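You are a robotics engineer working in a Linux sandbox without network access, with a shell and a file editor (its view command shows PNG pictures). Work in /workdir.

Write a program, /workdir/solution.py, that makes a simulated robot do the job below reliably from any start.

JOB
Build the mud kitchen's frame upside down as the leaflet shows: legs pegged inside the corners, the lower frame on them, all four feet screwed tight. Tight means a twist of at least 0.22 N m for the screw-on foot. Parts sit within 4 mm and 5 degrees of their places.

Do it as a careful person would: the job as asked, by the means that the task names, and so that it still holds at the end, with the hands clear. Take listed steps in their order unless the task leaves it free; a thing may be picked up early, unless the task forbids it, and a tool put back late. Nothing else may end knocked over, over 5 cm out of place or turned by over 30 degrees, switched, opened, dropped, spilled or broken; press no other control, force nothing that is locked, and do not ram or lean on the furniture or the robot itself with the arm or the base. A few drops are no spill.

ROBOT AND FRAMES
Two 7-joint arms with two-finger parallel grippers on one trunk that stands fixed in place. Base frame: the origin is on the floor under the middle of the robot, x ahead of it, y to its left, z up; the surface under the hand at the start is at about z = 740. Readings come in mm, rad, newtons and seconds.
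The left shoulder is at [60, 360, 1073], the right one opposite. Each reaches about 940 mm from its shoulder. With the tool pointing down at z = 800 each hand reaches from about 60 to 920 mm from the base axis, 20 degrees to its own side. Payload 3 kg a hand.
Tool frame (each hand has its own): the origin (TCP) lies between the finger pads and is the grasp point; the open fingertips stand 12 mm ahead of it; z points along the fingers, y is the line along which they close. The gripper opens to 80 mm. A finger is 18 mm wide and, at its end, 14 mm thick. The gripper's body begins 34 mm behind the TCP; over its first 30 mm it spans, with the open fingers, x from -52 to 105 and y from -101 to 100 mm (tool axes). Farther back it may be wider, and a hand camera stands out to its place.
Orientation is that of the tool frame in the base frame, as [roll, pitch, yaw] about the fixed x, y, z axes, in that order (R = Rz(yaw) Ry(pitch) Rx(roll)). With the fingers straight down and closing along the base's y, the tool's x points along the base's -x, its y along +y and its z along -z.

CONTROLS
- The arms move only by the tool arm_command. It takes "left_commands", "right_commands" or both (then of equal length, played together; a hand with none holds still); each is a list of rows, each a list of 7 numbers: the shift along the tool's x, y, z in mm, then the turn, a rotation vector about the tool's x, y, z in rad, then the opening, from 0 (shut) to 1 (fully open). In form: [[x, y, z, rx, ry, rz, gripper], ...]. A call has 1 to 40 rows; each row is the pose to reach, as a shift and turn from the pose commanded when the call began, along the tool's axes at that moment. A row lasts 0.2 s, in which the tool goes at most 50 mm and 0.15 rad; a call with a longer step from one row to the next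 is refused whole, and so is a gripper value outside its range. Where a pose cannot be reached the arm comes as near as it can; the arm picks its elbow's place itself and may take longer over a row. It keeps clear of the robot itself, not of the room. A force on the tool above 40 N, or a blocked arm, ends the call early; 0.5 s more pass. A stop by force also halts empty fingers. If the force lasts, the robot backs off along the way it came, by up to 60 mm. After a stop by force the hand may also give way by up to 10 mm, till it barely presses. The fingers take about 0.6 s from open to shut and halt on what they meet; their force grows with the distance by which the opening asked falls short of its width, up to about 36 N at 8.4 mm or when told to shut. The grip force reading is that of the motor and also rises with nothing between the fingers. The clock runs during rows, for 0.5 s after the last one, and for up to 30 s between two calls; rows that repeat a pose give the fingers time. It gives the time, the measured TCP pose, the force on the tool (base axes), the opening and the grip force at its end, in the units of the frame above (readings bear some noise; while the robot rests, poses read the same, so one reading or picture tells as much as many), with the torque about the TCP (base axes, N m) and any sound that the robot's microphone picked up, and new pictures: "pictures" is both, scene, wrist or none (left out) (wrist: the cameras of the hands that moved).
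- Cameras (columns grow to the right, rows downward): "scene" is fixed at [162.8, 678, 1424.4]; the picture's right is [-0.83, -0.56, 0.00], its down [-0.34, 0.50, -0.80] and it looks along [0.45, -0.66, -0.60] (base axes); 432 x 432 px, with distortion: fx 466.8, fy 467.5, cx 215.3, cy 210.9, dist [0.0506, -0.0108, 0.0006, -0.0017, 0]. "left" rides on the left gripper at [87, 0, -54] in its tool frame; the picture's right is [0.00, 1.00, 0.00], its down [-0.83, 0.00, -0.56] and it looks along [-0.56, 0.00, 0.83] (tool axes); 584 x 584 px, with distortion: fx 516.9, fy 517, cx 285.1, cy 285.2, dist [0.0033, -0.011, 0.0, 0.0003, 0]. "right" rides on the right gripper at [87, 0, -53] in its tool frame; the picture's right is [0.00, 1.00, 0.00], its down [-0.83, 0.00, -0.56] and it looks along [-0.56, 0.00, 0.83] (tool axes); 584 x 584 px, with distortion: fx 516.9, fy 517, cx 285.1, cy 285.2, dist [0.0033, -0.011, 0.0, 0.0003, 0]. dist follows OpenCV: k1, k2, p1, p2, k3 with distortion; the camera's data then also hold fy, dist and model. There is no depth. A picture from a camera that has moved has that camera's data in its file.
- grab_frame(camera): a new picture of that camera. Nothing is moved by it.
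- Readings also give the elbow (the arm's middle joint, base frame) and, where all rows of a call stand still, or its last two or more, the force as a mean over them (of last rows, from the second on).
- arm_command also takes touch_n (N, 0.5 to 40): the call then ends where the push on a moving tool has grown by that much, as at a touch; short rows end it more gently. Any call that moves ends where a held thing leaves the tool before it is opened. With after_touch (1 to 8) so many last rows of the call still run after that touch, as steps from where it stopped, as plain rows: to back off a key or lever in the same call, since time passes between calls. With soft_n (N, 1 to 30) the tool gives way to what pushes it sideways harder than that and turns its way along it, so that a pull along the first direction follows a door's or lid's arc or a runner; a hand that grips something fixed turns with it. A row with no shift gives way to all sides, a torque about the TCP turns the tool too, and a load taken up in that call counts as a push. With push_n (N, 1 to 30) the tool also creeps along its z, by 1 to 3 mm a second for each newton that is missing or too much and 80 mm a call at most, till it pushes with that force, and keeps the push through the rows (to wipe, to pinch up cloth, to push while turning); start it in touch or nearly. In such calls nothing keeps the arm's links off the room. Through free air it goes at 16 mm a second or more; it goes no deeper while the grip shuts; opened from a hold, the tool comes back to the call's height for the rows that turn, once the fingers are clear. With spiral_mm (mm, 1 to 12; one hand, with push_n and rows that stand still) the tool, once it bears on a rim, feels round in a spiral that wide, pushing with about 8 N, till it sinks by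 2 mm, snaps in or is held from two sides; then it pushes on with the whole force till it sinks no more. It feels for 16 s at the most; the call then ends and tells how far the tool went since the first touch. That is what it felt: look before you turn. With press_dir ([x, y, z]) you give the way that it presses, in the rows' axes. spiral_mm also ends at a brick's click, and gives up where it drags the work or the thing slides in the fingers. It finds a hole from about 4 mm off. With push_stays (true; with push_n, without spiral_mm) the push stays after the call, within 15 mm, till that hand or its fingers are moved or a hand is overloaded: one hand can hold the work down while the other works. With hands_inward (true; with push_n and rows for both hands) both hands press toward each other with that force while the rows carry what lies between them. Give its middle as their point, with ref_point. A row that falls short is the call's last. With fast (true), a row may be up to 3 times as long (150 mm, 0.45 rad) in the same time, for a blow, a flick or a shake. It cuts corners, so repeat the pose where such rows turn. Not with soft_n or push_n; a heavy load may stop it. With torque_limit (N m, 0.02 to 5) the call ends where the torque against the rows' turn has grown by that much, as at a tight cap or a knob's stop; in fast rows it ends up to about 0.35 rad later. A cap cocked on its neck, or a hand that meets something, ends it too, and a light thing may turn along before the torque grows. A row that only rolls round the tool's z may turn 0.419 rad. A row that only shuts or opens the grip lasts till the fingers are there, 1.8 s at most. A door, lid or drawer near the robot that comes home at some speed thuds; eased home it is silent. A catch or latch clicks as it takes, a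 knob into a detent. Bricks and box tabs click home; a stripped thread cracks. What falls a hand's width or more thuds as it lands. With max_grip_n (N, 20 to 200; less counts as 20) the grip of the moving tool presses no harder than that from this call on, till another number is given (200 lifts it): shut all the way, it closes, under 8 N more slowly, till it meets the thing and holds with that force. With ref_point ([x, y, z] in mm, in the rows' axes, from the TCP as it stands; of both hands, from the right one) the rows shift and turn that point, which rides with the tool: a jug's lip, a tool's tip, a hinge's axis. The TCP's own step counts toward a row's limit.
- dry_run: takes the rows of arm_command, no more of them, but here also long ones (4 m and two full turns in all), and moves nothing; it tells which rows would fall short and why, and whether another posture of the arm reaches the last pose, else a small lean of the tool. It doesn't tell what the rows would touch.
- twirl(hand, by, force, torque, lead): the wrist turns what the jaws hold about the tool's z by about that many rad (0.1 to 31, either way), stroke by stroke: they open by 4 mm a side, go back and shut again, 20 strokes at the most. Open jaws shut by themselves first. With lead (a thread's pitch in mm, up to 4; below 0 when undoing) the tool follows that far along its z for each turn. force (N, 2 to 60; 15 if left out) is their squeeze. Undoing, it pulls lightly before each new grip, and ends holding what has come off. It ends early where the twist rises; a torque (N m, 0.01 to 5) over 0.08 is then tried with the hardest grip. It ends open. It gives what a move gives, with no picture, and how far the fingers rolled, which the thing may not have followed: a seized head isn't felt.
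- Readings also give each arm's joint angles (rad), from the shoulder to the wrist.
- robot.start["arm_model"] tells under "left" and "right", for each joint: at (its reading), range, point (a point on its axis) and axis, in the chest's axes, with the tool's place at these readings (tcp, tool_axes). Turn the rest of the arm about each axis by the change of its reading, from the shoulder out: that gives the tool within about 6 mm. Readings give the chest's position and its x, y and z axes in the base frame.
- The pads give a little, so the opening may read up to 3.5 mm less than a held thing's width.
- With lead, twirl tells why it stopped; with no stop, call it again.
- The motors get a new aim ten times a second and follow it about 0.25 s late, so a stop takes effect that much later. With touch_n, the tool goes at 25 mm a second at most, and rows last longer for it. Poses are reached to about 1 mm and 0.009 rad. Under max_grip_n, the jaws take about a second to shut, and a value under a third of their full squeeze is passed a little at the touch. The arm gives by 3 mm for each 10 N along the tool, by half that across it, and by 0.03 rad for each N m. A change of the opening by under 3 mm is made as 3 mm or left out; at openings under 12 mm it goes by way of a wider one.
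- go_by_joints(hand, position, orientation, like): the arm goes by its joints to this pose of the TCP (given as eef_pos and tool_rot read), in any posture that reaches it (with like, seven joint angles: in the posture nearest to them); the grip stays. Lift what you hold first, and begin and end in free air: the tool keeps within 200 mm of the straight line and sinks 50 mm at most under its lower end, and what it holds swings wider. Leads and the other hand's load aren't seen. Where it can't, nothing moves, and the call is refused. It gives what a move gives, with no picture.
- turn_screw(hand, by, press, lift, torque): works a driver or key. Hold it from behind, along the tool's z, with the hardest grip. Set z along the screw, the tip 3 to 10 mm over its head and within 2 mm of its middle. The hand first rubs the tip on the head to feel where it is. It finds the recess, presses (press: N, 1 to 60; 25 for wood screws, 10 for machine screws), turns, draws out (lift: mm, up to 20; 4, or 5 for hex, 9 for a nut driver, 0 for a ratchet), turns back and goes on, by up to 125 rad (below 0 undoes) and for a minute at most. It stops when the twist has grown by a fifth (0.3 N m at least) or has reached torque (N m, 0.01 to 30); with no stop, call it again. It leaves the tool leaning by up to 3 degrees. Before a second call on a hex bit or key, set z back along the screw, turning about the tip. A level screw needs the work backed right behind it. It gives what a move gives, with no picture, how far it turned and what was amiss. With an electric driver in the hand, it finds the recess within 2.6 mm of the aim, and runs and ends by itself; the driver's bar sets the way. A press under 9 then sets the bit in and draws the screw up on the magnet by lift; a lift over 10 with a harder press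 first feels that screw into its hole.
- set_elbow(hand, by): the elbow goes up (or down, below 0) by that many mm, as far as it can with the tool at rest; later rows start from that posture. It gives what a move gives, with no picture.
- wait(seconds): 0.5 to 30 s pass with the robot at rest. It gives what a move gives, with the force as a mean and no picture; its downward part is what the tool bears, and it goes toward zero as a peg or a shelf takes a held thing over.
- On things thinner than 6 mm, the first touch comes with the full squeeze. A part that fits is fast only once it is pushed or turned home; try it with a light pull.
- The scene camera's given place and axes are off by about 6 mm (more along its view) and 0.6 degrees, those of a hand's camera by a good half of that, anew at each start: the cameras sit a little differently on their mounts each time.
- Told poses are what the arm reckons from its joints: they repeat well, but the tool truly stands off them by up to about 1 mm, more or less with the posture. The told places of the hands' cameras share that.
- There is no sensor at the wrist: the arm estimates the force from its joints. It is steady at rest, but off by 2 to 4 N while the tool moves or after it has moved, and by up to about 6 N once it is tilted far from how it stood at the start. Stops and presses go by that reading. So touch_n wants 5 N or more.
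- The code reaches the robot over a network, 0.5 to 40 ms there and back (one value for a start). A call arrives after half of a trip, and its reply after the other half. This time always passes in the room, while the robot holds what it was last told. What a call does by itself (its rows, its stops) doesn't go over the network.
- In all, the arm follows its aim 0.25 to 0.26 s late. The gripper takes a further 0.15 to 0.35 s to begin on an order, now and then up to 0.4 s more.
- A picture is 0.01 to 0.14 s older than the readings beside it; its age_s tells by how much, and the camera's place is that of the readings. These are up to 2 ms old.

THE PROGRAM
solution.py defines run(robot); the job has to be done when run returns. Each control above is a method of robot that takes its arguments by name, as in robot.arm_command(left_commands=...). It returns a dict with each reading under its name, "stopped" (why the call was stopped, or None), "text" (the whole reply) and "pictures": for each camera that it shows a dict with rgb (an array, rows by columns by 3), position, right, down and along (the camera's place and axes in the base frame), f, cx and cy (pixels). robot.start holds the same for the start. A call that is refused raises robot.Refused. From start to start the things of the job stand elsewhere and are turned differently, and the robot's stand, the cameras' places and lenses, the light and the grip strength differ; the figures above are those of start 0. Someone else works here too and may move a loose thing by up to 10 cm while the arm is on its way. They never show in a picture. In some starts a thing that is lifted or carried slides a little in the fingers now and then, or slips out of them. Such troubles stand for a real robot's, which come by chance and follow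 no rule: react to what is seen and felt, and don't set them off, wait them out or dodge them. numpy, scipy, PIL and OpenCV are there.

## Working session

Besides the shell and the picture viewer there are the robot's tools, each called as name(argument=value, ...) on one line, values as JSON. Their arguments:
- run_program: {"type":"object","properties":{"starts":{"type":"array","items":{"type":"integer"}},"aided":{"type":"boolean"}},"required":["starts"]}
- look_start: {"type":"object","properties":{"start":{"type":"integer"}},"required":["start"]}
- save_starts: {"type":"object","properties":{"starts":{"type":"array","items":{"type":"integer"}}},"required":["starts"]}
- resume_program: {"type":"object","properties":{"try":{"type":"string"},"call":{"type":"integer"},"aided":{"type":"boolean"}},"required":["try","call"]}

Start 0 reads:
clock: 0.0
left_eef_pos: [584.8, -29.4, 1077.6]
left_tool_rot: [3.141, 0.0, -3.141]
left_contact_force: [0.0, 0.0, 0.0]
left_ft_torque: [0.0, 0.0, 0.0]
left_grip_width: 80.1
left_finger_force: 0.1
left_joint angles: [0.524, 0.323, 0.134, 1.621, -0.045, 1.201, 0.667]
left_elbow: [209.0, 261.9, 1347.1]
right_eef_pos: [423.3, -375.8, 1068.8]
right_tool_rot: [3.141, -0.002, 3.141]
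right_contact_force: [0.0, 0.0, 0.0]
right_ft_torque: [0.0, 0.0, 0.0]
right_grip_width: 80.1
right_finger_force: 0.0
right_joint angles: [-0.049, -0.572, 0.005, 2.632, 0.003, 1.084, -0.045]
right_elbow: [-42.1, -354.0, 1383.0]
chest position: [-0.1, -0.0, 1073.0]
chest axes: [[1.0, 0.0, 0.0], [0.0, 1.0, 0.0], [0.0, 0.0, 1.0]]
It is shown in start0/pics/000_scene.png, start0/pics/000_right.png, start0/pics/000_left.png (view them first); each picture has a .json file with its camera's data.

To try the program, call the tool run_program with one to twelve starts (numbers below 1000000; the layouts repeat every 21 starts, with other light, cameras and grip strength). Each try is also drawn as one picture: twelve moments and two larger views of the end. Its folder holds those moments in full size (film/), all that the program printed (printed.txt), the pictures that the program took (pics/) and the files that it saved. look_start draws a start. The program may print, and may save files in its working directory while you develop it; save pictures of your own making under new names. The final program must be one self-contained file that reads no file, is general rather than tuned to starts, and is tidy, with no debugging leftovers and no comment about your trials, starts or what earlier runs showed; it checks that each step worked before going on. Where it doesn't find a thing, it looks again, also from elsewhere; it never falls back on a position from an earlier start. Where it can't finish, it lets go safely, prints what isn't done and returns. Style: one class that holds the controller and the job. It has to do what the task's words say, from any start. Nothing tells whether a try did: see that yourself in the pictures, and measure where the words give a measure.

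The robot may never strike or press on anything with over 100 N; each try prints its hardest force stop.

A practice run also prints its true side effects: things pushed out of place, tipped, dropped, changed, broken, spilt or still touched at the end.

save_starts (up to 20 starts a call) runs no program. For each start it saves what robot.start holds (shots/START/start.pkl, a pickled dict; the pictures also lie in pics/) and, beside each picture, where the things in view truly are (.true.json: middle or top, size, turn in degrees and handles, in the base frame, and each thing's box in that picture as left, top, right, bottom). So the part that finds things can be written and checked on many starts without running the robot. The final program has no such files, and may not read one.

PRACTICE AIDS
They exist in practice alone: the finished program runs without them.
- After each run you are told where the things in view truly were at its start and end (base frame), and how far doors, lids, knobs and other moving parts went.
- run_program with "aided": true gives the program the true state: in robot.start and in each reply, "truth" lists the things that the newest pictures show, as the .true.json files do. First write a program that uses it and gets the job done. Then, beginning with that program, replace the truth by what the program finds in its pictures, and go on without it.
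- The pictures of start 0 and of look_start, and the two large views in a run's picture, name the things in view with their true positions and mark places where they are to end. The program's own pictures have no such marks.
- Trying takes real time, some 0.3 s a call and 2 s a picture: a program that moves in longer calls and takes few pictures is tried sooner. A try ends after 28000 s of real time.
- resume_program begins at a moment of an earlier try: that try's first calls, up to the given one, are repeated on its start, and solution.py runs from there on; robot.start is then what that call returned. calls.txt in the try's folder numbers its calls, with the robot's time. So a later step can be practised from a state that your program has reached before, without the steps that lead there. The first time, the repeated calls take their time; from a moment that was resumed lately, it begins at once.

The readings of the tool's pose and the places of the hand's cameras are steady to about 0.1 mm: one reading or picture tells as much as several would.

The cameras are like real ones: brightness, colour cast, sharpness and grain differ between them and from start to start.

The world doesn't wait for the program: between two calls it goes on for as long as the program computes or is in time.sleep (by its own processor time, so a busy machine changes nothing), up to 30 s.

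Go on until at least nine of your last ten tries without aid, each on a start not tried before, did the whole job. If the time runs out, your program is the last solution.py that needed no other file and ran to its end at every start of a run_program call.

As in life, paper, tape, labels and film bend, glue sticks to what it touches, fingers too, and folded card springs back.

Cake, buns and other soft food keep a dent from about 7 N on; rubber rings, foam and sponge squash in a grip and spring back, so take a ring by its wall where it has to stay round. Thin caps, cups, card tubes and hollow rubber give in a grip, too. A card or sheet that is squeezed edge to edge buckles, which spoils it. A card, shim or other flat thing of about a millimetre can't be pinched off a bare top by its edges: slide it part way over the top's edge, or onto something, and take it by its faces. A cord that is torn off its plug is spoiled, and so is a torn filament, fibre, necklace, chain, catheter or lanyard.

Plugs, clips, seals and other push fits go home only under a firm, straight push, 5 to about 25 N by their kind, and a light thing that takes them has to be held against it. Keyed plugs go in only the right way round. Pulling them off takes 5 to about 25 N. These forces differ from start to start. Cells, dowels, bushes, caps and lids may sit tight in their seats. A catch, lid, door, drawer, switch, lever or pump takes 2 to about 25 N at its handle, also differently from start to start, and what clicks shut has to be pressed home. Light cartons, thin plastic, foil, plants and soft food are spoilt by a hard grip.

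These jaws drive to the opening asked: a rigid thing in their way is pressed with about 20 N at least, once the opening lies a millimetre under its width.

```bash
cd /workdir; ls -laR . | head -50; cat start0/pics/*.json; nproc; free -g; python3 -V; pip list 2>/dev/null
```

```text
.:
total 16
drwxr-xr-x  4 agent agent 4096 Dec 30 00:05 .
drwxr-xr-x 22 root  root  4096 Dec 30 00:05 ..
drwxr-xr-x  2 agent agent 4096 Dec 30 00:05 pics
drwxr-xr-x  3 agent agent 4096 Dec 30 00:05 start0

./pics:
total 8
drwxr-xr-x 2 agent agent 4096 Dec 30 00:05 .
drwxr-xr-x 4 agent agent 4096 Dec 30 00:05 ..

./start0:
total 12
drwxr-xr-x 3 agent agent 4096 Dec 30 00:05 .
drwxr-xr-x 4 agent agent 4096 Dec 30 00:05 ..
drwxr-xr-x 2 agent agent 4096 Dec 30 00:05 pics

./start0/pics:
total 1120
drwxr-xr-x 2 agent agent   4096 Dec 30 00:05 .
drwxr-xr-x 3 agent agent   4096 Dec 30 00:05 ..
-rw-r--r-- 1 agent agent    267 Jan  1  1970 000_left.json
-rw-r--r-- 1 agent agent 451495 Jan  1  1970 000_left.png
-rw-r--r-- 1 agent agent    268 Jan  1  1970 000_right.json
-rw-r--r-- 1 agent agent 378758 Jan  1  1970 000_right.png
-rw-r--r-- 1 agent agent    276 Jan  1  1970 000_scene.json
-rw-r--r-- 1 agent agent 288540 Jan  1  1970 000_scene.png
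{"position": [498.1, -30.4, 1131.6], "right": [-0.0004, 1.0, 0.0008], "down": [0.8273, -0.0002, 0.5618], "along": [0.5618, 0.001, -0.8273], "f": 516.9, "cx": 285.1, "cy": 285.2, "fy": 517.0, "dist": [0.0033, -0.011, 0.0, 0.0003, 0], "model": "radial", "age_s": 0.108}{"position": [337.5, -374.9, 1121.8], "right": [0.0001, 1.0, 0.0009], "down": [0.8275, -0.0006, 0.5615], "along": [0.5615, 0.0007, -0.8275], "f": 516.9, "cx": 285.1, "cy": 285.2, "fy": 517.0, "dist": [0.0033, -0.011, 0.0, 0.0003, 0], "model": "radial", "age_s": 0.088}{"position": [162.8, 678.0, 1424.4], "right": [-0.8268, -0.5625, 0.0], "down": [-0.3373, 0.4957, -0.8003], "along": [0.4502, -0.6617, -0.5996], "f": 466.8, "cx": 215.3, "cy": 210.9, "fy": 467.5, "dist": [0.0506, -0.0108, 0.0006, -0.0017, 0], "model": "radial", "age_s": 0.105}2
               total        used        free      shared  buff/cache   available
Mem:               3           0           3           0           0           3
Swap:              0           0           0
Python 3.13.15
```

View /workdir/start0/pics/000_scene.png

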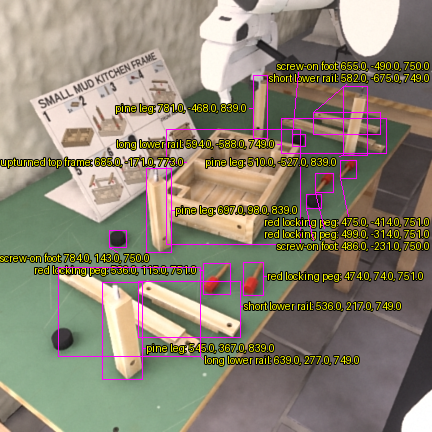

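View /workdir/start0/pics/000_right.png

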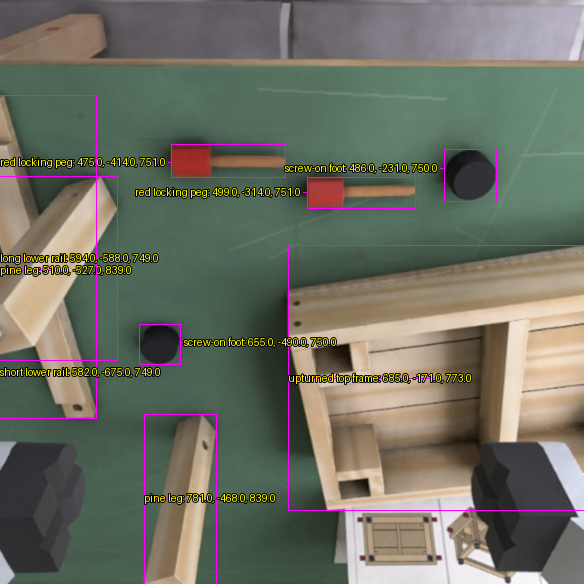

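View /workdir/start0/pics/000_left.png

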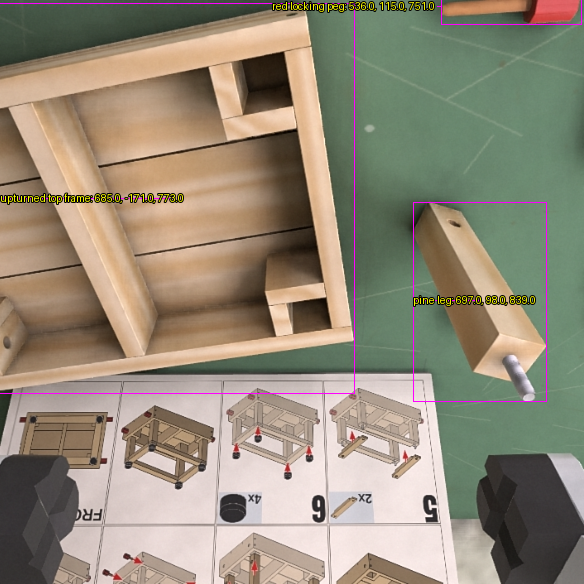

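save_starts(starts=[0,1,2,3,4,5,6,7,8,9,10,11,12,13,14,15,16,17,18,19])

```text
shots/0: start.pkl, pics/000_scene.true.json, pics/000_right.true.json, pics/000_left.true.json
shots/1: start.pkl, pics/000_scene.true.json, pics/000_right.true.json, pics/000_left.true.json
shots/2: start.pkl, pics/000_scene.true.json, pics/000_right.true.json, pics/000_left.true.json
shots/3: start.pkl, pics/000_scene.true.json, pics/000_right.true.json, pics/000_left.true.json
shots/4: start.pkl, pics/000_scene.true.json, pics/000_right.true.json, pics/000_left.true.json
shots/5: start.pkl, pics/000_scene.true.json, pics/000_right.true.json, pics/000_left.true.json
shots/6: start.pkl, pics/000_scene.true.json, pics/000_right.true.json, pics/000_left.true.json
shots/7: start.pkl, pics/000_scene.true.json, pics/000_right.true.json, pics/000_left.true.json
shots/8: start.pkl, pics/000_scene.true.json, pics/000_right.true.json, pics/000_left.true.json
shots/9: start.pkl, pics/000_scene.true.json, pics/000_right.true.json, pics/000_left.true.json
shots/10: start.pkl, pics/000_scene.true.json, pics/000_right.true.json, pics/000_left.true.json
shots/11: start.pkl, pics/000_scene.true.json, pics/000_right.true.json, pics/000_left.true.json
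shots/12: start.pkl, pics/000_scene.true.json, pics/000_right.true.json, pics/000_left.true.json
shots/13: start.pkl, pics/000_scene.true.json, pics/000_right.true.json, pics/000_left.true.json
shots/14: start.pkl, pics/000_scene.true.json, pics/000_right.true.json, pics/000_left.true.json
shots/15: start.pkl, pics/000_scene.true.json, pics/000_right.true.json, pics/000_left.true.json
shots/16: start.pkl, pics/000_scene.true.json, pics/000_right.true.json, pics/000_left.true.json
shots/17: start.pkl, pics/000_scene.true.json, pics/000_right.true.json, pics/000_left.true.json
shots/18: start.pkl, pics/000_scene.true.json, pics/000_right.true.json, pics/000_left.true.json
shots/19: start.pkl, pics/000_scene.true.json, pics/000_right.true.json, pics/000_left.true.json
```

look_start(start=1)

```text
clock: 0.0
left_eef_pos: [622.5, 220.3, 1064.5]
left_tool_rot: [3.142, 0.0, 3.141]
left_contact_force: [0.0, 0.0, 0.0]
left_ft_torque: [0.0, 0.0, 0.0]
left_grip_width: 80.0
left_finger_force: 0.1
left_joint angles: [0.155, 0.101, 0.089, 1.958, -0.01, 1.082, 0.251]
left_elbow: [171.1, 334.9, 1378.8]
right_eef_pos: [456.8, -306.5, 1063.0]
right_tool_rot: [3.141, -0.002, -3.142]
right_contact_force: [0.0, 0.0, 0.0]
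right_ft_torque: [0.0, 0.0, 0.0]
right_grip_width: 80.0
right_finger_force: 0.1
right_joint angles: [0.049, -0.442, 0.08, 2.543, 0.04, 1.04, 0.101]
right_elbow: [-1.2, -356.0, 1394.0]
chest position: [0.1, 0.2, 1073.0]
chest axes: [[1.0, -0.0004, 0.0], [0.0004, 1.0, 0.0], [0.0, 0.0, 1.0]]
pictures: runs/002_start1/pics/000_scene.png, runs/002_start1/pics/000_right.png, runs/002_start1/pics/000_left.png
```

```bash
cd /workdir; ls shots/0 shots/0/pics; cat shots/0/pics/000_scene.true.json; echo; python3 -c "
import pickle,pprint
d=pickle.load(open('shots/0/start.pkl','rb'))
for k,v in d.items():
    if k=='pictures':
        for c,p in v.items():
            print(c,{a:(b if a!='rgb' else b.shape) for a,b in p.items()})
    else: print(k,':',v)
"; python3 -c "
import numpy,scipy,cv2,PIL;print(numpy.__version__,scipy.__version__,cv2.__version__,PIL.__version__)
try:
  import matplotlib; print('mpl')
except Exception as e: print(e)
"; which gcc g++ cc
```

```text
shots/0:
pics
start.pkl

shots/0/pics:
000_left.json
000_left.png
000_left.true.json
000_right.json
000_right.png
000_right.true.json
000_scene.json
000_scene.png
000_scene.true.json
{"time_s": 0.0, "things": [{"name": "upturned top frame", "centre": [685.0, -171.0, 773.0], "size": [360.0, 240.0, 66.0], "yaw": -80.0, "tilt": 0, "foot_top_z": [740.0, 806.0], "box": [166, 129, 300, 244]}, {"name": "pine leg", "centre": [697.0, 98.0, 839.0], "size": [30.0, 30.0, 199.0], "yaw": -18.0, "tilt": 0, "foot_top_z": [740.0, 939.0], "box": [146, 168, 171, 252]}, {"name": "red locking peg", "centre": [474.0, 74.0, 751.0], "size": [22.0, 22.0, 83.0], "yaw": -4.0, "tilt": 90, "foot_top_z": [740.0, 762.0], "box": [243, 262, 263, 295]}, {"name": "pine leg", "centre": [781.0, -468.0, 839.0], "size": [30.0, 30.0, 199.0], "yaw": -64.0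, "tilt": 0, "foot_top_z": [740.0, 939.0], "box": [253, 75, 267, 138]}, {"name": "red locking peg", "centre": [475.0, -414.0, 751.0], "size": [22.0, 22.0, 83.0], "yaw": -15.0, "tilt": 90, "foot_top_z": [740.0, 762.0], "box": [340, 160, 356, 178]}, {"name": "pine leg", "centre": [510.0, -527.0, 839.0], "size": [30.0, 30.0, 199.0], "yaw": -164.0, "tilt": 0, "foot_top_z": [740.0, 939.0], "box": [343, 86, 367, 155]}, {"name": "red locking peg", "centre": [499.0, -314.0, 751.0], "size": [22.0, 22.0, 83.0], "yaw": -13.0, "tilt": 90, "foot_top_z": [740.0, 762.0], "box": [315, 173, 333, 192]}, {"name": "pine leg", "centre": [545.0, 367.0, 839.0], "size": [30.0, 30.0, 199.0], "yaw": -10.0, "tilt": 0, "foot_top_z": [740.0, 939.0], "box": [102, 282, 142, 379]}, {"name": "red locking peg", "centre": [536.0, 115.0, 751.0], "size": [22.0, 22.0, 83.0], "yaw": -11.0, "tilt": 90, "foot_top_z": [740.0, 762.0], "box": [203, 263, 230, 294]}, {"name": "long lower rail", "centre": [639.0, 277.0, 749.0], "size": [327.0, 30.0, 18.0], "yaw": 0.0, "tilt": 0, "foot_top_z": [740.0, 758.0], "box": [58, 267, 200, 356]}, {"name": "short lower rail", "centre": [536.0, 217.0, 749.0], "size": [207.0, 30.0, 18.0], "yaw": -176.0, "tilt": 0, "foot_top_z": [740.0, 758.0], "box": [138, 281, 240, 337]}, {"name": "long lower rail", "centre": [594.0, -588.0, 749.0], "size": [327.0, 30.0, 18.0], "yaw": 0.0, "tilt": 0, "foot_top_z": [740.0, 758.0], "box": [281, 118, 386, 153]}, {"name": "short lower rail", "centre": [582.0, -675.0, 749.0], "size": [207.0, 30.0, 18.0], "yaw": 2.0, "tilt": 0, "foot_top_z": [740.0, 758.0], "box": [313, 112, 380, 134]}, {"name": "screw-on foot", "centre": [784.0, 143.0, 750.0], "size": [34.0, 34.0, 21.0], "yaw": -59.0, "tilt": 0, "foot_top_z": [740.0, 761.0], "box": [109, 230, 126, 247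]}, {"name": "screw-on foot", "centre": [655.0, -490.0, 750.0], "size": [34.0, 34.0, 21.0], "yaw": 143.0, "tilt": 0, "foot_top_z": [740.0, 761.0], "box": [292, 134, 305, 146]}, {"name": "screw-on foot", "centre": [486.0, -231.0, 750.0], "size": [34.0, 34.0, 21.0], "yaw": -150.0, "tilt": 0, "foot_top_z": [740.0, 761.0], "box": [306, 194, 321, 208]}]}
stopped : None
text : clock: 0.0
left_eef_pos: [584.8, -29.4, 1077.6]
left_tool_rot: [3.141, 0.0, -3.141]
left_contact_force: [0.0, 0.0, 0.0]
left_ft_torque: [0.0, 0.0, 0.0]
left_grip_width: 80.1
left_finger_force: 0.1
left_joint angles: [0.524, 0.323, 0.134, 1.621, -0.045, 1.201, 0.667]
left_elbow: [209.0, 261.9, 1347.1]
right_eef_pos: [423.3, -375.8, 1068.8]
right_tool_rot: [3.141, -0.002, 3.141]
right_contact_force: [0.0, 0.0, 0.0]
right_ft_torque: [0.0, 0.0, 0.0]
right_grip_width: 80.1
right_finger_force: 0.0
right_joint angles: [-0.049, -0.572, 0.005, 2.632, 0.003, 1.084, -0.045]
right_elbow: [-42.1, -354.0, 1383.0]
chest position: [-0.1, -0.0, 1073.0]
chest axes: [[1.0, 0.0, 0.0], [0.0, 1.0, 0.0], [0.0, 0.0, 1.0]]
clock : 0.0
left_eef_pos : [584.8, -29.4, 1077.6]
left_tool_rot : [3.141, 0.0, -3.141]
left_contact_force : [0.0, 0.0, 0.0]
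left_ft_torque : [0.0, 0.0, 0.0]
left_grip_width : 80.1
left_finger_force : 0.1
left_joint angles : [0.524, 0.323, 0.134, 1.621, -0.045, 1.201, 0.667]
left_elbow : [209.0, 261.9, 1347.1]
right_eef_pos : [423.3, -375.8, 1068.8]
right_tool_rot : [3.141, -0.002, 3.141]
right_contact_force : [0.0, 0.0, 0.0]
right_ft_torque : [0.0, 0.0, 0.0]
right_grip_width : 80.1
right_finger_force : 0.0
right_joint angles : [-0.049, -0.572, 0.005, 2.632, 0.003, 1.084, -0.045]
right_elbow : [-42.1, -354.0, 1383.0]
chest position : [-0.1, -0.0, 1073.0]
chest axes : [[1.0, 0.0, 0.0], [0.0, 1.0, 0.0], [0.0, 0.0, 1.0]]
scene {'position': array([ 162.8,  678. , 1424.4]), 'right': array([-0.8268, -0.5625,  0.    ]), 'down': array([-0.3373,  0.4957, -0.8003]), 'along': array([ 0.4502, -0.6617, -0.5996]), 'f': 466.8, 'cx': 215.3, 'cy': 210.9, 'fy': 467.5, 'dist': array([ 0.0506, -0.0108,  0.0006, -0.0017,  0.    ]), 'model': 'radial', 'age_s': 0.105, 'rgb': (432, 432, 3)}
right {'position': array([ 337.5, -374.9, 1121.8]), 'right': array([1.e-04, 1.e+00, 9.e-04]), 'down': array([ 8.275e-01, -6.000e-04,  5.615e-01]), 'along': array([ 5.615e-01,  7.000e-04, -8.275e-01]), 'f': 516.9, 'cx': 285.1, 'cy': 285.2, 'fy': 517.0, 'dist': array([ 0.0033, -0.011 ,  0.    ,  0.0003,  0.    ]), 'model': 'radial', 'age_s': 0.088, 'rgb': (584, 584, 3)}
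left {'position': array([ 498.1,  -30.4, 1131.6]), 'right': array([-4.e-04,  1.e+00,  8.e-04]), 'down': array([ 8.273e-01, -2.000e-04,  5.618e-01]), 'along': array([ 0.5618,  0.001 , -0.8273]), 'f': 516.9, 'cx': 285.1, 'cy': 285.2, 'fy': 517.0, 'dist': array([ 0.0033, -0.011 ,  0.    ,  0.0003,  0.    ]), 'model': 'radial', 'age_s': 0.108, 'rgb': (584, 584, 3)}
arm_model : {'left': {'at': [0.5229, 0.32306, 0.13456, 1.62071, -0.04573, 1.20148, 0.66689], 'range': [[-2.86234, 2.86234], [-1.72788, 1.72788], [-2.86234, 2.86234], [0.10472, 3.03687], [-2.86234, 2.86234], [-0.57596, 3.12414], [-3.64774, 2.07694]], 'point': [[60.0, 360.0, 0.0], [60.0, 360.0, 0.0], [146.9, 309.9, 299.7], [208.5, 261.6, 273.7], [515.6, 24.6, 211.7], [515.6, 24.6, 211.7], [584.7, -29.8, 104.7]], 'axis': [[0.0, 0.0, -1.0], [0.4994, 0.8664, 0.0], [-0.275, 0.1585, -0.9483], [0.6051, 0.7951, -0.0426], [-0.7325, 0.5768, 0.3615], [0.6187, 0.7857, 0.0], [0.0004, -0.0003, 1.0]], 'slides': [False, False, False, False, False, False, False], 'tcp': [584.6, -29.7, 4.7], 'tool_axes': [[-1.0, 0.0002, 0.0004], [0.0002, 1.0, 0.0003], [-0.0004, 0.0003, -1.0]]}, 'right': {'at': [-0.04974, -0.57264, 0.00559, 2.63213, 0.00367, 1.08298, -0.0459], 'range': [[-2.86234, 2.86234], [-1.72788, 1.72788], [-2.86234, 2.86234], [0.10472, 3.03687], [-2.86234, 2.86234], [-0.57596, 3.12414], [-3.64774, 2.07694]], 'point': [[60.0, -360.0, 0.0], [60.0, -360.0, 0.0], [-111.0, -351.5, 265.6], [-41.8, -354.5, 310.3], [335.6, -371.8, 202.8], [335.6, -371.8, 202.8], [423.4, -375.9, 95.8]], 'axis': [[0.0, 0.0, 1.0], [0.0497, 0.9988, 0.0], [-0.5412, 0.0269, 0.8404], [0.0449, 0.999, -0.0031], [0.882, -0.0411, -0.4695], [0.0467, 0.9989, 0.0002], [-0.001, 0.0002, -1.0]], 'slides': [False, False, False, False, False, False, False], 'tcp': [423.3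, -375.8, -4.2], 'tool_axes': [[-1.0, 0.0007, 0.001], [0.0007, 1.0, 0.0002], [-0.001, 0.0002, -1.0]]}}
2.3.5 1.16.1 4.12.0 12.3.0
No module named 'matplotlib'which: no gcc in (/usr/local/sbin:/usr/local/bin:/usr/sbin:/usr/bin:/sbin:/bin)
which: no g++ in (/usr/local/sbin:/usr/local/bin:/usr/sbin:/usr/bin:/sbin:/bin)
which: no cc in (/usr/local/sbin:/usr/local/bin:/usr/sbin:/usr/bin:/sbin:/bin)
```

View /workdir/runs/002_start1/pics/000_scene.png

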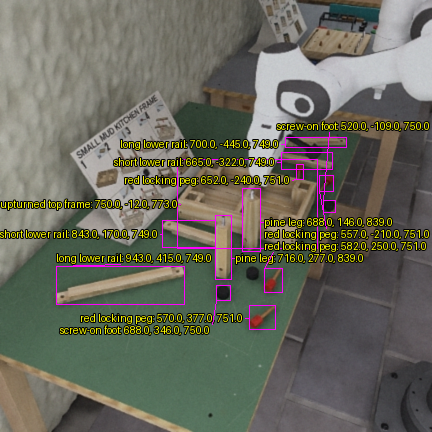

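```bash
cd /workdir; mkdir -p tmp; cat > tmp/mont.py <<'E'
import pickle,cv2,numpy as np,json
for cam in ['scene','left','right']:
  for part in range(2):
    ims=[]
    for s in range(part*10,part*10+10):
        d=pickle.load(open(f'shots/{s}/start.pkl','rb'))
        im=cv2.resize(d['pictures'][cam]['rgb'][:,:,::-1],(432,432))
        cv2.putText(im,str(s),(5,25),0,0.8,(0,255,255),2)
        ims.append(im)
    ims+= [np.zeros_like(ims[0])]*2
    cv2.imwrite(f'tmp/m_{cam}{part}.png',np.vstack([np.hstack(ims[i*4:i*4+4]) for i in range(3)]))
for s in range(20):
    T={}
    for c in ['scene','left','right']:
        for t in json.load(open(f'shots/{s}/pics/000_{c}.true.json'))['things']:
            T[(t['name'],tuple(t['centre']))]=t
    d=pickle.load(open(f'shots/{s}/start.pkl','rb'))
    print('==',s,d['left_eef_pos'],d['right_eef_pos'],d['pictures']['scene']['position'],d['pictures']['left']['rgb'].shape, d['pictures']['left']['f'],d['chest position'])
    names={}
    for (n,c),t in sorted(T.items()):
        names.setdefault((n,tuple(t['size'])),[]).append((int(c[0]),int(c[1]),int(c[2]),int(t['yaw'])))
    for k,v in names.items(): print('  ',k,v)
E
python3 tmp/mont.py
```

```text
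== 0 [584.8, -29.4, 1077.6] [423.3, -375.8, 1068.8] [ 162.8  678.  1424.4] (584, 584, 3) 516.9 [-0.1, -0.0, 1073.0]
   ('long lower rail', (327.0, 30.0, 18.0)) [(594, -588, 749, 0), (639, 277, 749, 0)]
   ('pine leg', (30.0, 30.0, 199.0)) [(510, -527, 839, -164), (545, 367, 839, -10), (697, 98, 839, -18), (781, -468, 839, -64)]
   ('red locking peg', (22.0, 22.0, 83.0)) [(474, 74, 751, -4), (475, -414, 751, -15), (499, -314, 751, -13), (536, 115, 751, -11)]
   ('screw-on foot', (34.0, 34.0, 21.0)) [(486, -231, 750, -150), (655, -490, 750, 143), (784, 143, 750, -59)]
   ('short lower rail', (207.0, 30.0, 18.0)) [(536, 217, 749, -176), (582, -675, 749, 2)]
   ('upturned top frame', (360.0, 240.0, 66.0)) [(685, -171, 773, -80)]
== 1 [622.5, 220.3, 1064.5] [456.8, -306.5, 1063.0] [ 367.2 1153.2 1713.7] (584, 584, 3) 516.9 [0.1, 0.2, 1073.0]
   ('long lower rail', (327.0, 30.0, 18.0)) [(700, -445, 749, -155), (943, 415, 749, -140)]
   ('pine leg', (30.0, 30.0, 199.0)) [(688, 146, 839, 56), (716, 277, 839, -89), (757, -197, 839, -36), (783, -271, 839, -88)]
   ('red locking peg', (22.0, 22.0, 83.0)) [(557, -210, 751, -25), (570, 377, 751, -38), (582, 250, 751, -20), (652, -240, 751, -2)]
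   ('screw-on foot', (34.0, 34.0, 21.0)) [(520, -109, 750, 148), (688, 346, 750, -96), (835, -191, 750, 105)]
   ('short lower rail', (207.0, 30.0, 18.0)) [(665, -322, 749, 1), (843, 170, 749, -2)]
   ('upturned top frame', (360.0, 240.0, 66.0)) [(750, -12, 773, 0)]
== 2 [604.6, 179.5, 1032.7] [519.0, -260.0, 1063.7] [  22.2 1086.5 1703.5] (584, 584, 3) 516.9 [0.1, -0.2, 1073.1]
   ('long lower rail', (327.0, 30.0, 18.0)) [(643, -479, 749, -27), (671, 522, 749, 6)]
   ('pine leg', (30.0, 30.0, 199.0)) [(462, -109, 839, 154), (520, -136, 839, 134), (655, 365, 839, -15), (781, 315, 839, -150)]
   ('red locking peg', (22.0, 22.0, 83.0)) [(449, -258, 751, -10), (459, 305, 751, -17), (526, 310, 751, -8), (607, -245, 751, -40)]
   ('screw-on foot', (34.0, 34.0, 21.0)) [(600, 282, 750, -153), (610, -158, 750, 178), (800, -115, 750, 101)]
   ('short lower rail', (207.0, 30.0, 18.0)) [(544, 437, 749, 8), (594, -344, 749, -6)]
   ('upturned top frame', (360.0, 240.0, 66.0)) [(630, 76, 773, 171)]
== 3 [482.0, 57.5, 1016.6] [429.0, -361.3, 997.5] [   71.7 -1218.4  1602.3] (584, 584, 3) 516.9 [-0.1, 0.0, 1073.0]
   ('long lower rail', (327.0, 30.0, 18.0)) [(625, 327, 749, -1), (691, -641, 749, 171)]
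   ('pine leg', (30.0, 30.0, 199.0)) [(523, -541, 839, 28), (675, -410, 839, 164), (805, 165, 839, -108), (943, 193, 839, -121)]
   ('red locking peg', (22.0, 22.0, 83.0)) [(460, 191, 751, -8), (461, -414, 751, -30), (519, 189, 751, 2), (545, -369, 751, 9)]
   ('screw-on foot', (34.0, 34.0, 21.0)) [(764, -535, 750, -131), (815, 264, 750, 16), (889, -349, 750, 176)]
   ('short lower rail', (207.0, 30.0, 18.0)) [(601, 272, 749, 2), (608, -463, 749, 0)]
   ('upturned top frame', (360.0, 240.0, 66.0)) [(667, -97, 773, -139)]
== 4 [561.7, 111.6, 1000.0] [455.5, -243.9, 1103.8] [ 323.3  783.7 1673.5] (584, 584, 3) 516.9 [0.1, -0.1, 1073.0]
   ('long lower rail', (327.0, 30.0, 18.0)) [(603, -514, 749, 147), (650, 465, 749, -87)]
   ('pine leg', (30.0, 30.0, 199.0)) [(527, 365, 839, -141), (530, 508, 839, 82), (725, -321, 839, -155), (798, -117, 839, -15)]
   ('red locking peg', (22.0, 22.0, 83.0)) [(423, -268, 751, -34), (433, 229, 751, -21), (504, 274, 751, -16), (510, -248, 751, -20)]
   ('screw-on foot', (34.0, 34.0, 21.0)) [(495, 194, 750, 18), (624, -277, 750, -174), (726, -250, 750, -27)]
   ('short lower rail', (207.0, 30.0, 18.0)) [(519, -378, 749, 0), (697, 171, 749, 35)]
   ('upturned top frame', (360.0, 240.0, 66.0)) [(563, -59, 773, -179)]
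== 5 [564.1, 170.5, 1085.8] [634.6, -292.9, 1085.7] [ 399.8  230.1 1916.9] (584, 584, 3) 516.9 [-0.1, -0.1, 1073.1]
   ('long lower rail', (327.0, 30.0, 18.0)) [(612, -446, 749, 175), (773, 452, 749, 1)]
   ('pine leg', (30.0, 30.0, 199.0)) [(693, -303, 839, 42), (822, -305, 839, -89), (833, 133, 839, 92), (859, 64, 839, 141)]
   ('red locking peg', (22.0, 22.0, 83.0)) [(460, 293, 751, -11), (476, -285, 751, -46), (546, 275, 751, -34), (557, -277, 751, -32)]
   ('screw-on foot', (34.0, 34.0, 21.0)) [(818, -155, 750, -172), (838, -95, 750, 170), (855, 274, 750, 101)]
   ('short lower rail', (207.0, 30.0, 18.0)) [(540, 387, 749, -6), (563, -379, 749, -3)]
   ('upturned top frame', (360.0, 240.0, 66.0)) [(616, 4, 773, 74)]
== 6 [649.8, 209.9, 1098.6] [501.7, -306.8, 1040.6] [ 423.5  863.4 1545. ] (584, 584, 3) 516.9 [-0.1, -0.0, 1072.8]
   ('long lower rail', (327.0, 30.0, 18.0)) [(710, 526, 749, -12), (829, -389, 749, -75)]
   ('pine leg', (30.0, 30.0, 199.0)) [(680, -409, 839, -165), (691, 348, 839, -96), (868, 204, 839, -38), (890, -161, 839, -77)]
   ('red locking peg', (22.0, 22.0, 83.0)) [(505, 335, 751, -19), (533, -234, 751, -29), (569, 338, 751, -25), (655, -248, 751, -18)]
   ('screw-on foot', (34.0, 34.0, 21.0)) [(720, -239, 750, 61), (764, 302, 750, -76), (859, 41, 750, -83)]
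   ('short lower rail', (207.0, 30.0, 18.0)) [(599, 419, 749, -2), (609, -338, 749, -5)]
   ('upturned top frame', (360.0, 240.0, 66.0)) [(655, 34, 773, 76)]
== 7 [601.7, 289.9, 1103.5] [536.8, -300.8, 1067.3] [ -27.6 1041.9 1677.9] (584, 584, 3) 516.9 [0.1, -0.1, 1072.9]
   ('long lower rail', (327.0, 30.0, 18.0)) [(580, -485, 749, 29), (608, 566, 749, 1)]
   ('pine leg', (30.0, 30.0, 199.0)) [(568, 313, 839, -43), (611, -162, 839, -148), (655, 292, 839, 3), (747, -135, 839, -1)]
   ('red locking peg', (22.0, 22.0, 83.0)) [(393, 309, 751, -17), (437, -254, 751, 11), (441, 294, 751, -21), (550, -214, 751, -19)]
   ('screw-on foot', (34.0, 34.0, 21.0)) [(459, -142, 750, 77), (788, 309, 750, 62), (851, -178, 750, 90)]
   ('short lower rail', (207.0, 30.0, 18.0)) [(516, 449, 749, 0), (588, -343, 749, 9)]
   ('upturned top frame', (360.0, 240.0, 66.0)) [(615, 69, 773, 11)]
== 8 [407.0, 53.5, 1078.1] [532.8, -368.5, 1091.7] [ 314.6  554.8 1745.6] (584, 584, 3) 516.9 [-0.0, 0.0, 1073.0]
   ('long lower rail', (327.0, 30.0, 18.0)) [(674, 461, 749, -174), (685, -431, 749, 4)]
   ('pine leg', (30.0, 30.0, 199.0)) [(633, -283, 839, 38), (643, 247, 839, -76), (762, -336, 839, 60), (772, 344, 839, -129)]
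   ('red locking peg', (22.0, 22.0, 83.0)) [(454, 268, 751, -9), (471, -271, 751, -24), (519, 266, 751, 1), (577, -238, 751, -23)]
   ('screw-on foot', (34.0, 34.0, 21.0)) [(657, -534, 750, -56), (769, 270, 750, 68), (793, -267, 750, -166)]
   ('short lower rail', (207.0, 30.0, 18.0)) [(546, 378, 749, -8), (557, -368, 749, -4)]
   ('upturned top frame', (360.0, 240.0, 66.0)) [(634, 13, 773, -86)]
== 9 [600.4, 192.4, 1082.5] [481.6, -252.9, 1013.4] [  342.3 -1124.4  1695.6] (584, 584, 3) 516.9 [-0.0, 0.1, 1073.1]
   ('long lower rail', (327.0, 30.0, 18.0)) [(687, 389, 749, -18), (706, -441, 749, 4)]
   ('pine leg', (30.0, 30.0, 199.0)) [(617, -526, 839, 179), (627, 248, 839, -109), (728, 1, 839, 141), (835, 254, 839, 59)]
   ('red locking peg', (22.0, 22.0, 83.0)) [(414, -252, 751, -27), (422, 313, 751, -39), (489, 261, 751, -15), (491, -245, 751, 16)]
   ('screw-on foot', (34.0, 34.0, 21.0)) [(404, 165, 750, 144), (407, -142, 750, 108), (720, -240, 750, 40), (765, 258, 750, 90)]
   ('short lower rail', (207.0, 30.0, 18.0)) [(495, -365, 749, -5)]
   ('upturned top frame', (360.0, 240.0, 66.0)) [(569, -3, 773, -91)]
== 10 [406.6, 58.9, 1082.3] [382.3, -421.3, 1081.4] [ 318.1  440.3 1833.4] (584, 584, 3) 516.9 [-0.1, -0.1, 1072.9]
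   ('long lower rail', (327.0, 30.0, 18.0)) [(641, -658, 749, 152), (721, 297, 749, -104)]
   ('pine leg', (30.0, 30.0, 199.0)) [(559, 370, 839, -85), (704, 68, 839, -159), (744, -146, 839, 101), (766, -347, 839, -162)]
   ('red locking peg', (22.0, 22.0, 83.0)) [(405, -416, 751, 0), (433, 106, 751, -25), (497, 174, 751, -2), (589, -405, 751, 16)]
   ('screw-on foot', (34.0, 34.0, 21.0)) [(418, 17, 750, -2), (774, -289, 750, 61), (861, -496, 750, 109)]
   ('short lower rail', (207.0, 30.0, 18.0)) [(514, -519, 749, -8), (517, 278, 749, 11)]
   ('upturned top frame', (360.0, 240.0, 66.0)) [(575, -150, 773, -90)]
== 11 [406.6, 55.0, 1102.8] [514.3, -350.2, 1023.5] [ 186.6 1012.1 1763.7] (584, 584, 3) 516.9 [0.1, -0.0, 1073.0]
   ('long lower rail', (327.0, 30.0, 18.0)) [(534, -508, 749, -6), (565, 371, 749, -1)]
   ('pine leg', (30.0, 30.0, 199.0)) [(565, 192, 839, 50), (709, -307, 839, 112), (802, 72, 839, 168), (817, -51, 839, -178)]
   ('red locking peg', (22.0, 22.0, 83.0)) [(418, -352, 751, -24), (431, 203, 751, -17), (487, -364, 751, -26), (507, 278, 751, 6)]
   ('screw-on foot', (34.0, 34.0, 21.0)) [(667, 478, 750, -84), (764, -511, 750, 78), (764, -304, 750, 78)]
   ('short lower rail', (207.0, 30.0, 18.0)) [(614, -441, 749, -2), (833, 220, 749, 25)]
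   ('upturned top frame', (360.0, 240.0, 66.0)) [(580, -71, 773, -95)]
== 12 [618.9, 162.5, 1104.2] [459.1, -229.3, 1053.3] [  51.6 -647.3 2045.4] (584, 584, 3) 516.9 [-0.2, -0.0, 1073.0]
   ('long lower rail', (327.0, 30.0, 18.0)) [(598, 471, 749, 10), (823, -523, 749, -160)]
   ('pine leg', (30.0, 30.0, 199.0)) [(777, 368, 839, -143), (799, 299, 839, 169), (832, 13, 839, -19), (870, -299, 839, -105)]
   ('red locking peg', (22.0, 22.0, 83.0)) [(445, -299, 751, -12), (484, 270, 751, -28), (549, -293, 751, -11), (572, 276, 751, -7)]
   ('screw-on foot', (34.0, 34.0, 21.0)) [(651, -301, 750, -127), (824, -409, 750, 37), (829, 72, 750, 89)]
   ('short lower rail', (207.0, 30.0, 18.0)) [(580, 373, 749, -11), (638, -377, 749, -5)]
   ('upturned top frame', (360.0, 240.0, 66.0)) [(595, -13, 773, -66)]
== 13 [584.9, 305.2, 1061.6] [638.1, -262.9, 1032.7] [ 392.3  330.9 1892.8] (584, 584, 3) 516.9 [0.0, -0.1, 1073.1]
   ('long lower rail', (327.0, 30.0, 18.0)) [(618, -383, 749, -3), (673, 512, 749, -16)]
   ('pine leg', (30.0, 30.0, 199.0)) [(700, -223, 839, 75), (712, 267, 839, -42), (796, -12, 839, -157), (806, 195, 839, -98)]
   ('red locking peg', (22.0, 22.0, 83.0)) [(452, 225, 751, -18), (460, -193, 751, -10), (474, 369, 751, 3), (636, -204, 751, 10)]
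   ('screw-on foot', (34.0, 34.0, 21.0)) [(821, -92, 750, -102), (824, 87, 750, 6), (840, -198, 750, -39)]
   ('short lower rail', (207.0, 30.0, 18.0)) [(565, -322, 749, 1), (708, 388, 749, 11)]
   ('upturned top frame', (360.0, 240.0, 66.0)) [(625, 50, 773, -90)]
== 14 [613.4, 151.8, 1094.2] [524.5, -417.5, 1008.5] [  28.9 1334.8 1944.9] (584, 584, 3) 516.9 [0.1, -0.0, 1072.9]
   ('long lower rail', (327.0, 30.0, 18.0)) [(574, -560, 749, 28), (610, 379, 749, -1)]
   ('pine leg', (30.0, 30.0, 199.0)) [(804, -312, 839, 101), (809, 175, 839, -88), (819, 94, 839, 19), (938, -306, 839, -131)]
   ('red locking peg', (22.0, 22.0, 83.0)) [(477, 238, 751, -35), (488, -332, 751, -15), (590, 222, 751, -18), (611, -332, 751, -21)]
   ('screw-on foot', (34.0, 34.0, 21.0)) [(639, 486, 750, 115), (687, -305, 750, -127), (816, -199, 750, -132)]
   ('short lower rail', (207.0, 30.0, 18.0)) [(543, -405, 749, 180), (676, 313, 749, 3)]
   ('upturned top frame', (360.0, 240.0, 66.0)) [(620, -64, 773, -84)]
== 15 [407.2, 52.5, 1096.3] [360.7, -379.6, 1058.9] [  22.2 1136.8 2050. ] (584, 584, 3) 516.9 [-0.1, -0.1, 1073.0]
   ('long lower rail', (327.0, 30.0, 18.0)) [(639, -542, 749, 179), (820, 332, 749, 2)]
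   ('pine leg', (30.0, 30.0, 199.0)) [(555, 334, 839, -81), (725, -342, 839, 163), (804, 61, 839, -168), (834, -382, 839, -118)]
   ('red locking peg', (22.0, 22.0, 83.0)) [(459, -420, 751, -11), (465, 186, 751, 5), (503, -360, 751, -10), (558, 135, 751, -4)]
   ('screw-on foot', (34.0, 34.0, 21.0)) [(446, -102, 750, -42), (739, -466, 750, 94), (847, 217, 750, 89)]
   ('short lower rail', (207.0, 30.0, 18.0)) [(589, -651, 749, 29), (669, 231, 749, 167)]
   ('upturned top frame', (360.0, 240.0, 66.0)) [(633, -114, 773, -94)]
== 16 [408.0, 45.4, 1058.7] [456.3, -401.2, 1010.3] [ 312.5  219.4 1932.2] (584, 584, 3) 516.9 [-0.1, -0.0, 1073.1]
   ('long lower rail', (327.0, 30.0, 18.0)) [(551, 335, 749, 3), (785, -400, 749, -94)]
   ('pine leg', (30.0, 30.0, 199.0)) [(476, -542, 839, -22), (487, 146, 839, -52), (537, -528, 839, -151), (825, 302, 839, 153)]
   ('red locking peg', (22.0, 22.0, 83.0)) [(402, 199, 751, -11), (407, -264, 751, -25), (512, -336, 751, -29), (573, 202, 751, 15)]
   ('screw-on foot', (34.0, 34.0, 21.0)) [(389, -142, 750, 89), (617, -397, 750, 89), (781, 57, 750, -97)]
   ('short lower rail', (207.0, 30.0, 18.0)) [(509, 477, 749, -145), (577, -459, 749, -8)]
   ('upturned top frame', (360.0, 240.0, 66.0)) [(579, -84, 773, -95)]
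== 17 [687.1, 102.8, 1094.7] [429.4, -316.7, 1041.4] [ 441.3 -940.4 1548.3] (584, 584, 3) 516.9 [0.1, 0.1, 1073.1]
   ('long lower rail', (327.0, 30.0, 18.0)) [(652, 401, 749, -170), (680, -573, 749, -1)]
   ('pine leg', (30.0, 30.0, 199.0)) [(636, 146, 839, -2), (691, -623, 839, 92), (729, -295, 839, 132), (785, 159, 839, 147)]
   ('red locking peg', (22.0, 22.0, 83.0)) [(488, -331, 751, -5), (550, -383, 751, -12), (565, 181, 751, 17)]
   ('screw-on foot', (34.0, 34.0, 21.0)) [(551, -294, 750, 25), (636, 234, 750, 67), (641, -346, 750, -95), (782, 261, 750, 71)]
   ('short lower rail', (207.0, 30.0, 18.0)) [(535, -486, 749, 4), (558, 321, 749, -1)]
   ('upturned top frame', (360.0, 240.0, 66.0)) [(649, -60, 773, -162)]
== 18 [408.0, 44.3, 1089.4] [454.2, -398.8, 1086.4] [  88.1  842.5 1778.3] (584, 584, 3) 516.9 [-0.1, 0.1, 1073.0]
   ('long lower rail', (327.0, 30.0, 18.0)) [(766, -600, 749, -168), (784, 232, 749, 95)]
   ('pine leg', (30.0, 30.0, 199.0)) [(620, -335, 839, -133), (625, 225, 839, -84), (714, 107, 839, 76), (850, -289, 839, 129)]
   ('red locking peg', (22.0, 22.0, 83.0)) [(451, -326, 751, -8), (470, 214, 751, -51), (540, 127, 751, -21), (541, -306, 751, -3)]
   ('screw-on foot', (34.0, 34.0, 21.0)) [(476, 409, 750, -130), (735, -312, 750, -115), (817, -356, 750, -65)]
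   ('short lower rail', (207.0, 30.0, 18.0)) [(608, 361, 749, 88), (682, -480, 749, 19)]
   ('upturned top frame', (360.0, 240.0, 66.0)) [(646, -115, 773, 177)]
== 19 [555.6, 107.5, 1005.0] [459.2, -352.6, 1106.2] [ 314.6  746.8 1524.6] (584, 584, 3) 516.9 [0.1, -0.1, 1072.9]
   ('long lower rail', (327.0, 30.0, 18.0)) [(596, 390, 749, 1), (608, -556, 749, 157)]
   ('pine leg', (30.0, 30.0, 199.0)) [(635, 466, 839, -63), (727, -397, 839, -32), (786, 265, 839, -82), (787, -410, 839, 83)]
   ('red locking peg', (22.0, 22.0, 83.0)) [(400, -350, 751, -17), (402, 245, 751, -13), (517, -314, 751, -20), (519, 247, 751, -4)]
   ('screw-on foot', (34.0, 34.0, 21.0)) [(572, 452, 750, 74), (595, -327, 750, -87), (668, -407, 750, 172)]
   ('short lower rail', (207.0, 30.0, 18.0)) [(525, -434, 749, 1), (556, 331, 749, -2)]
   ('upturned top frame', (360.0, 240.0, 66.0)) [(596, -38, 773, -133)]
```

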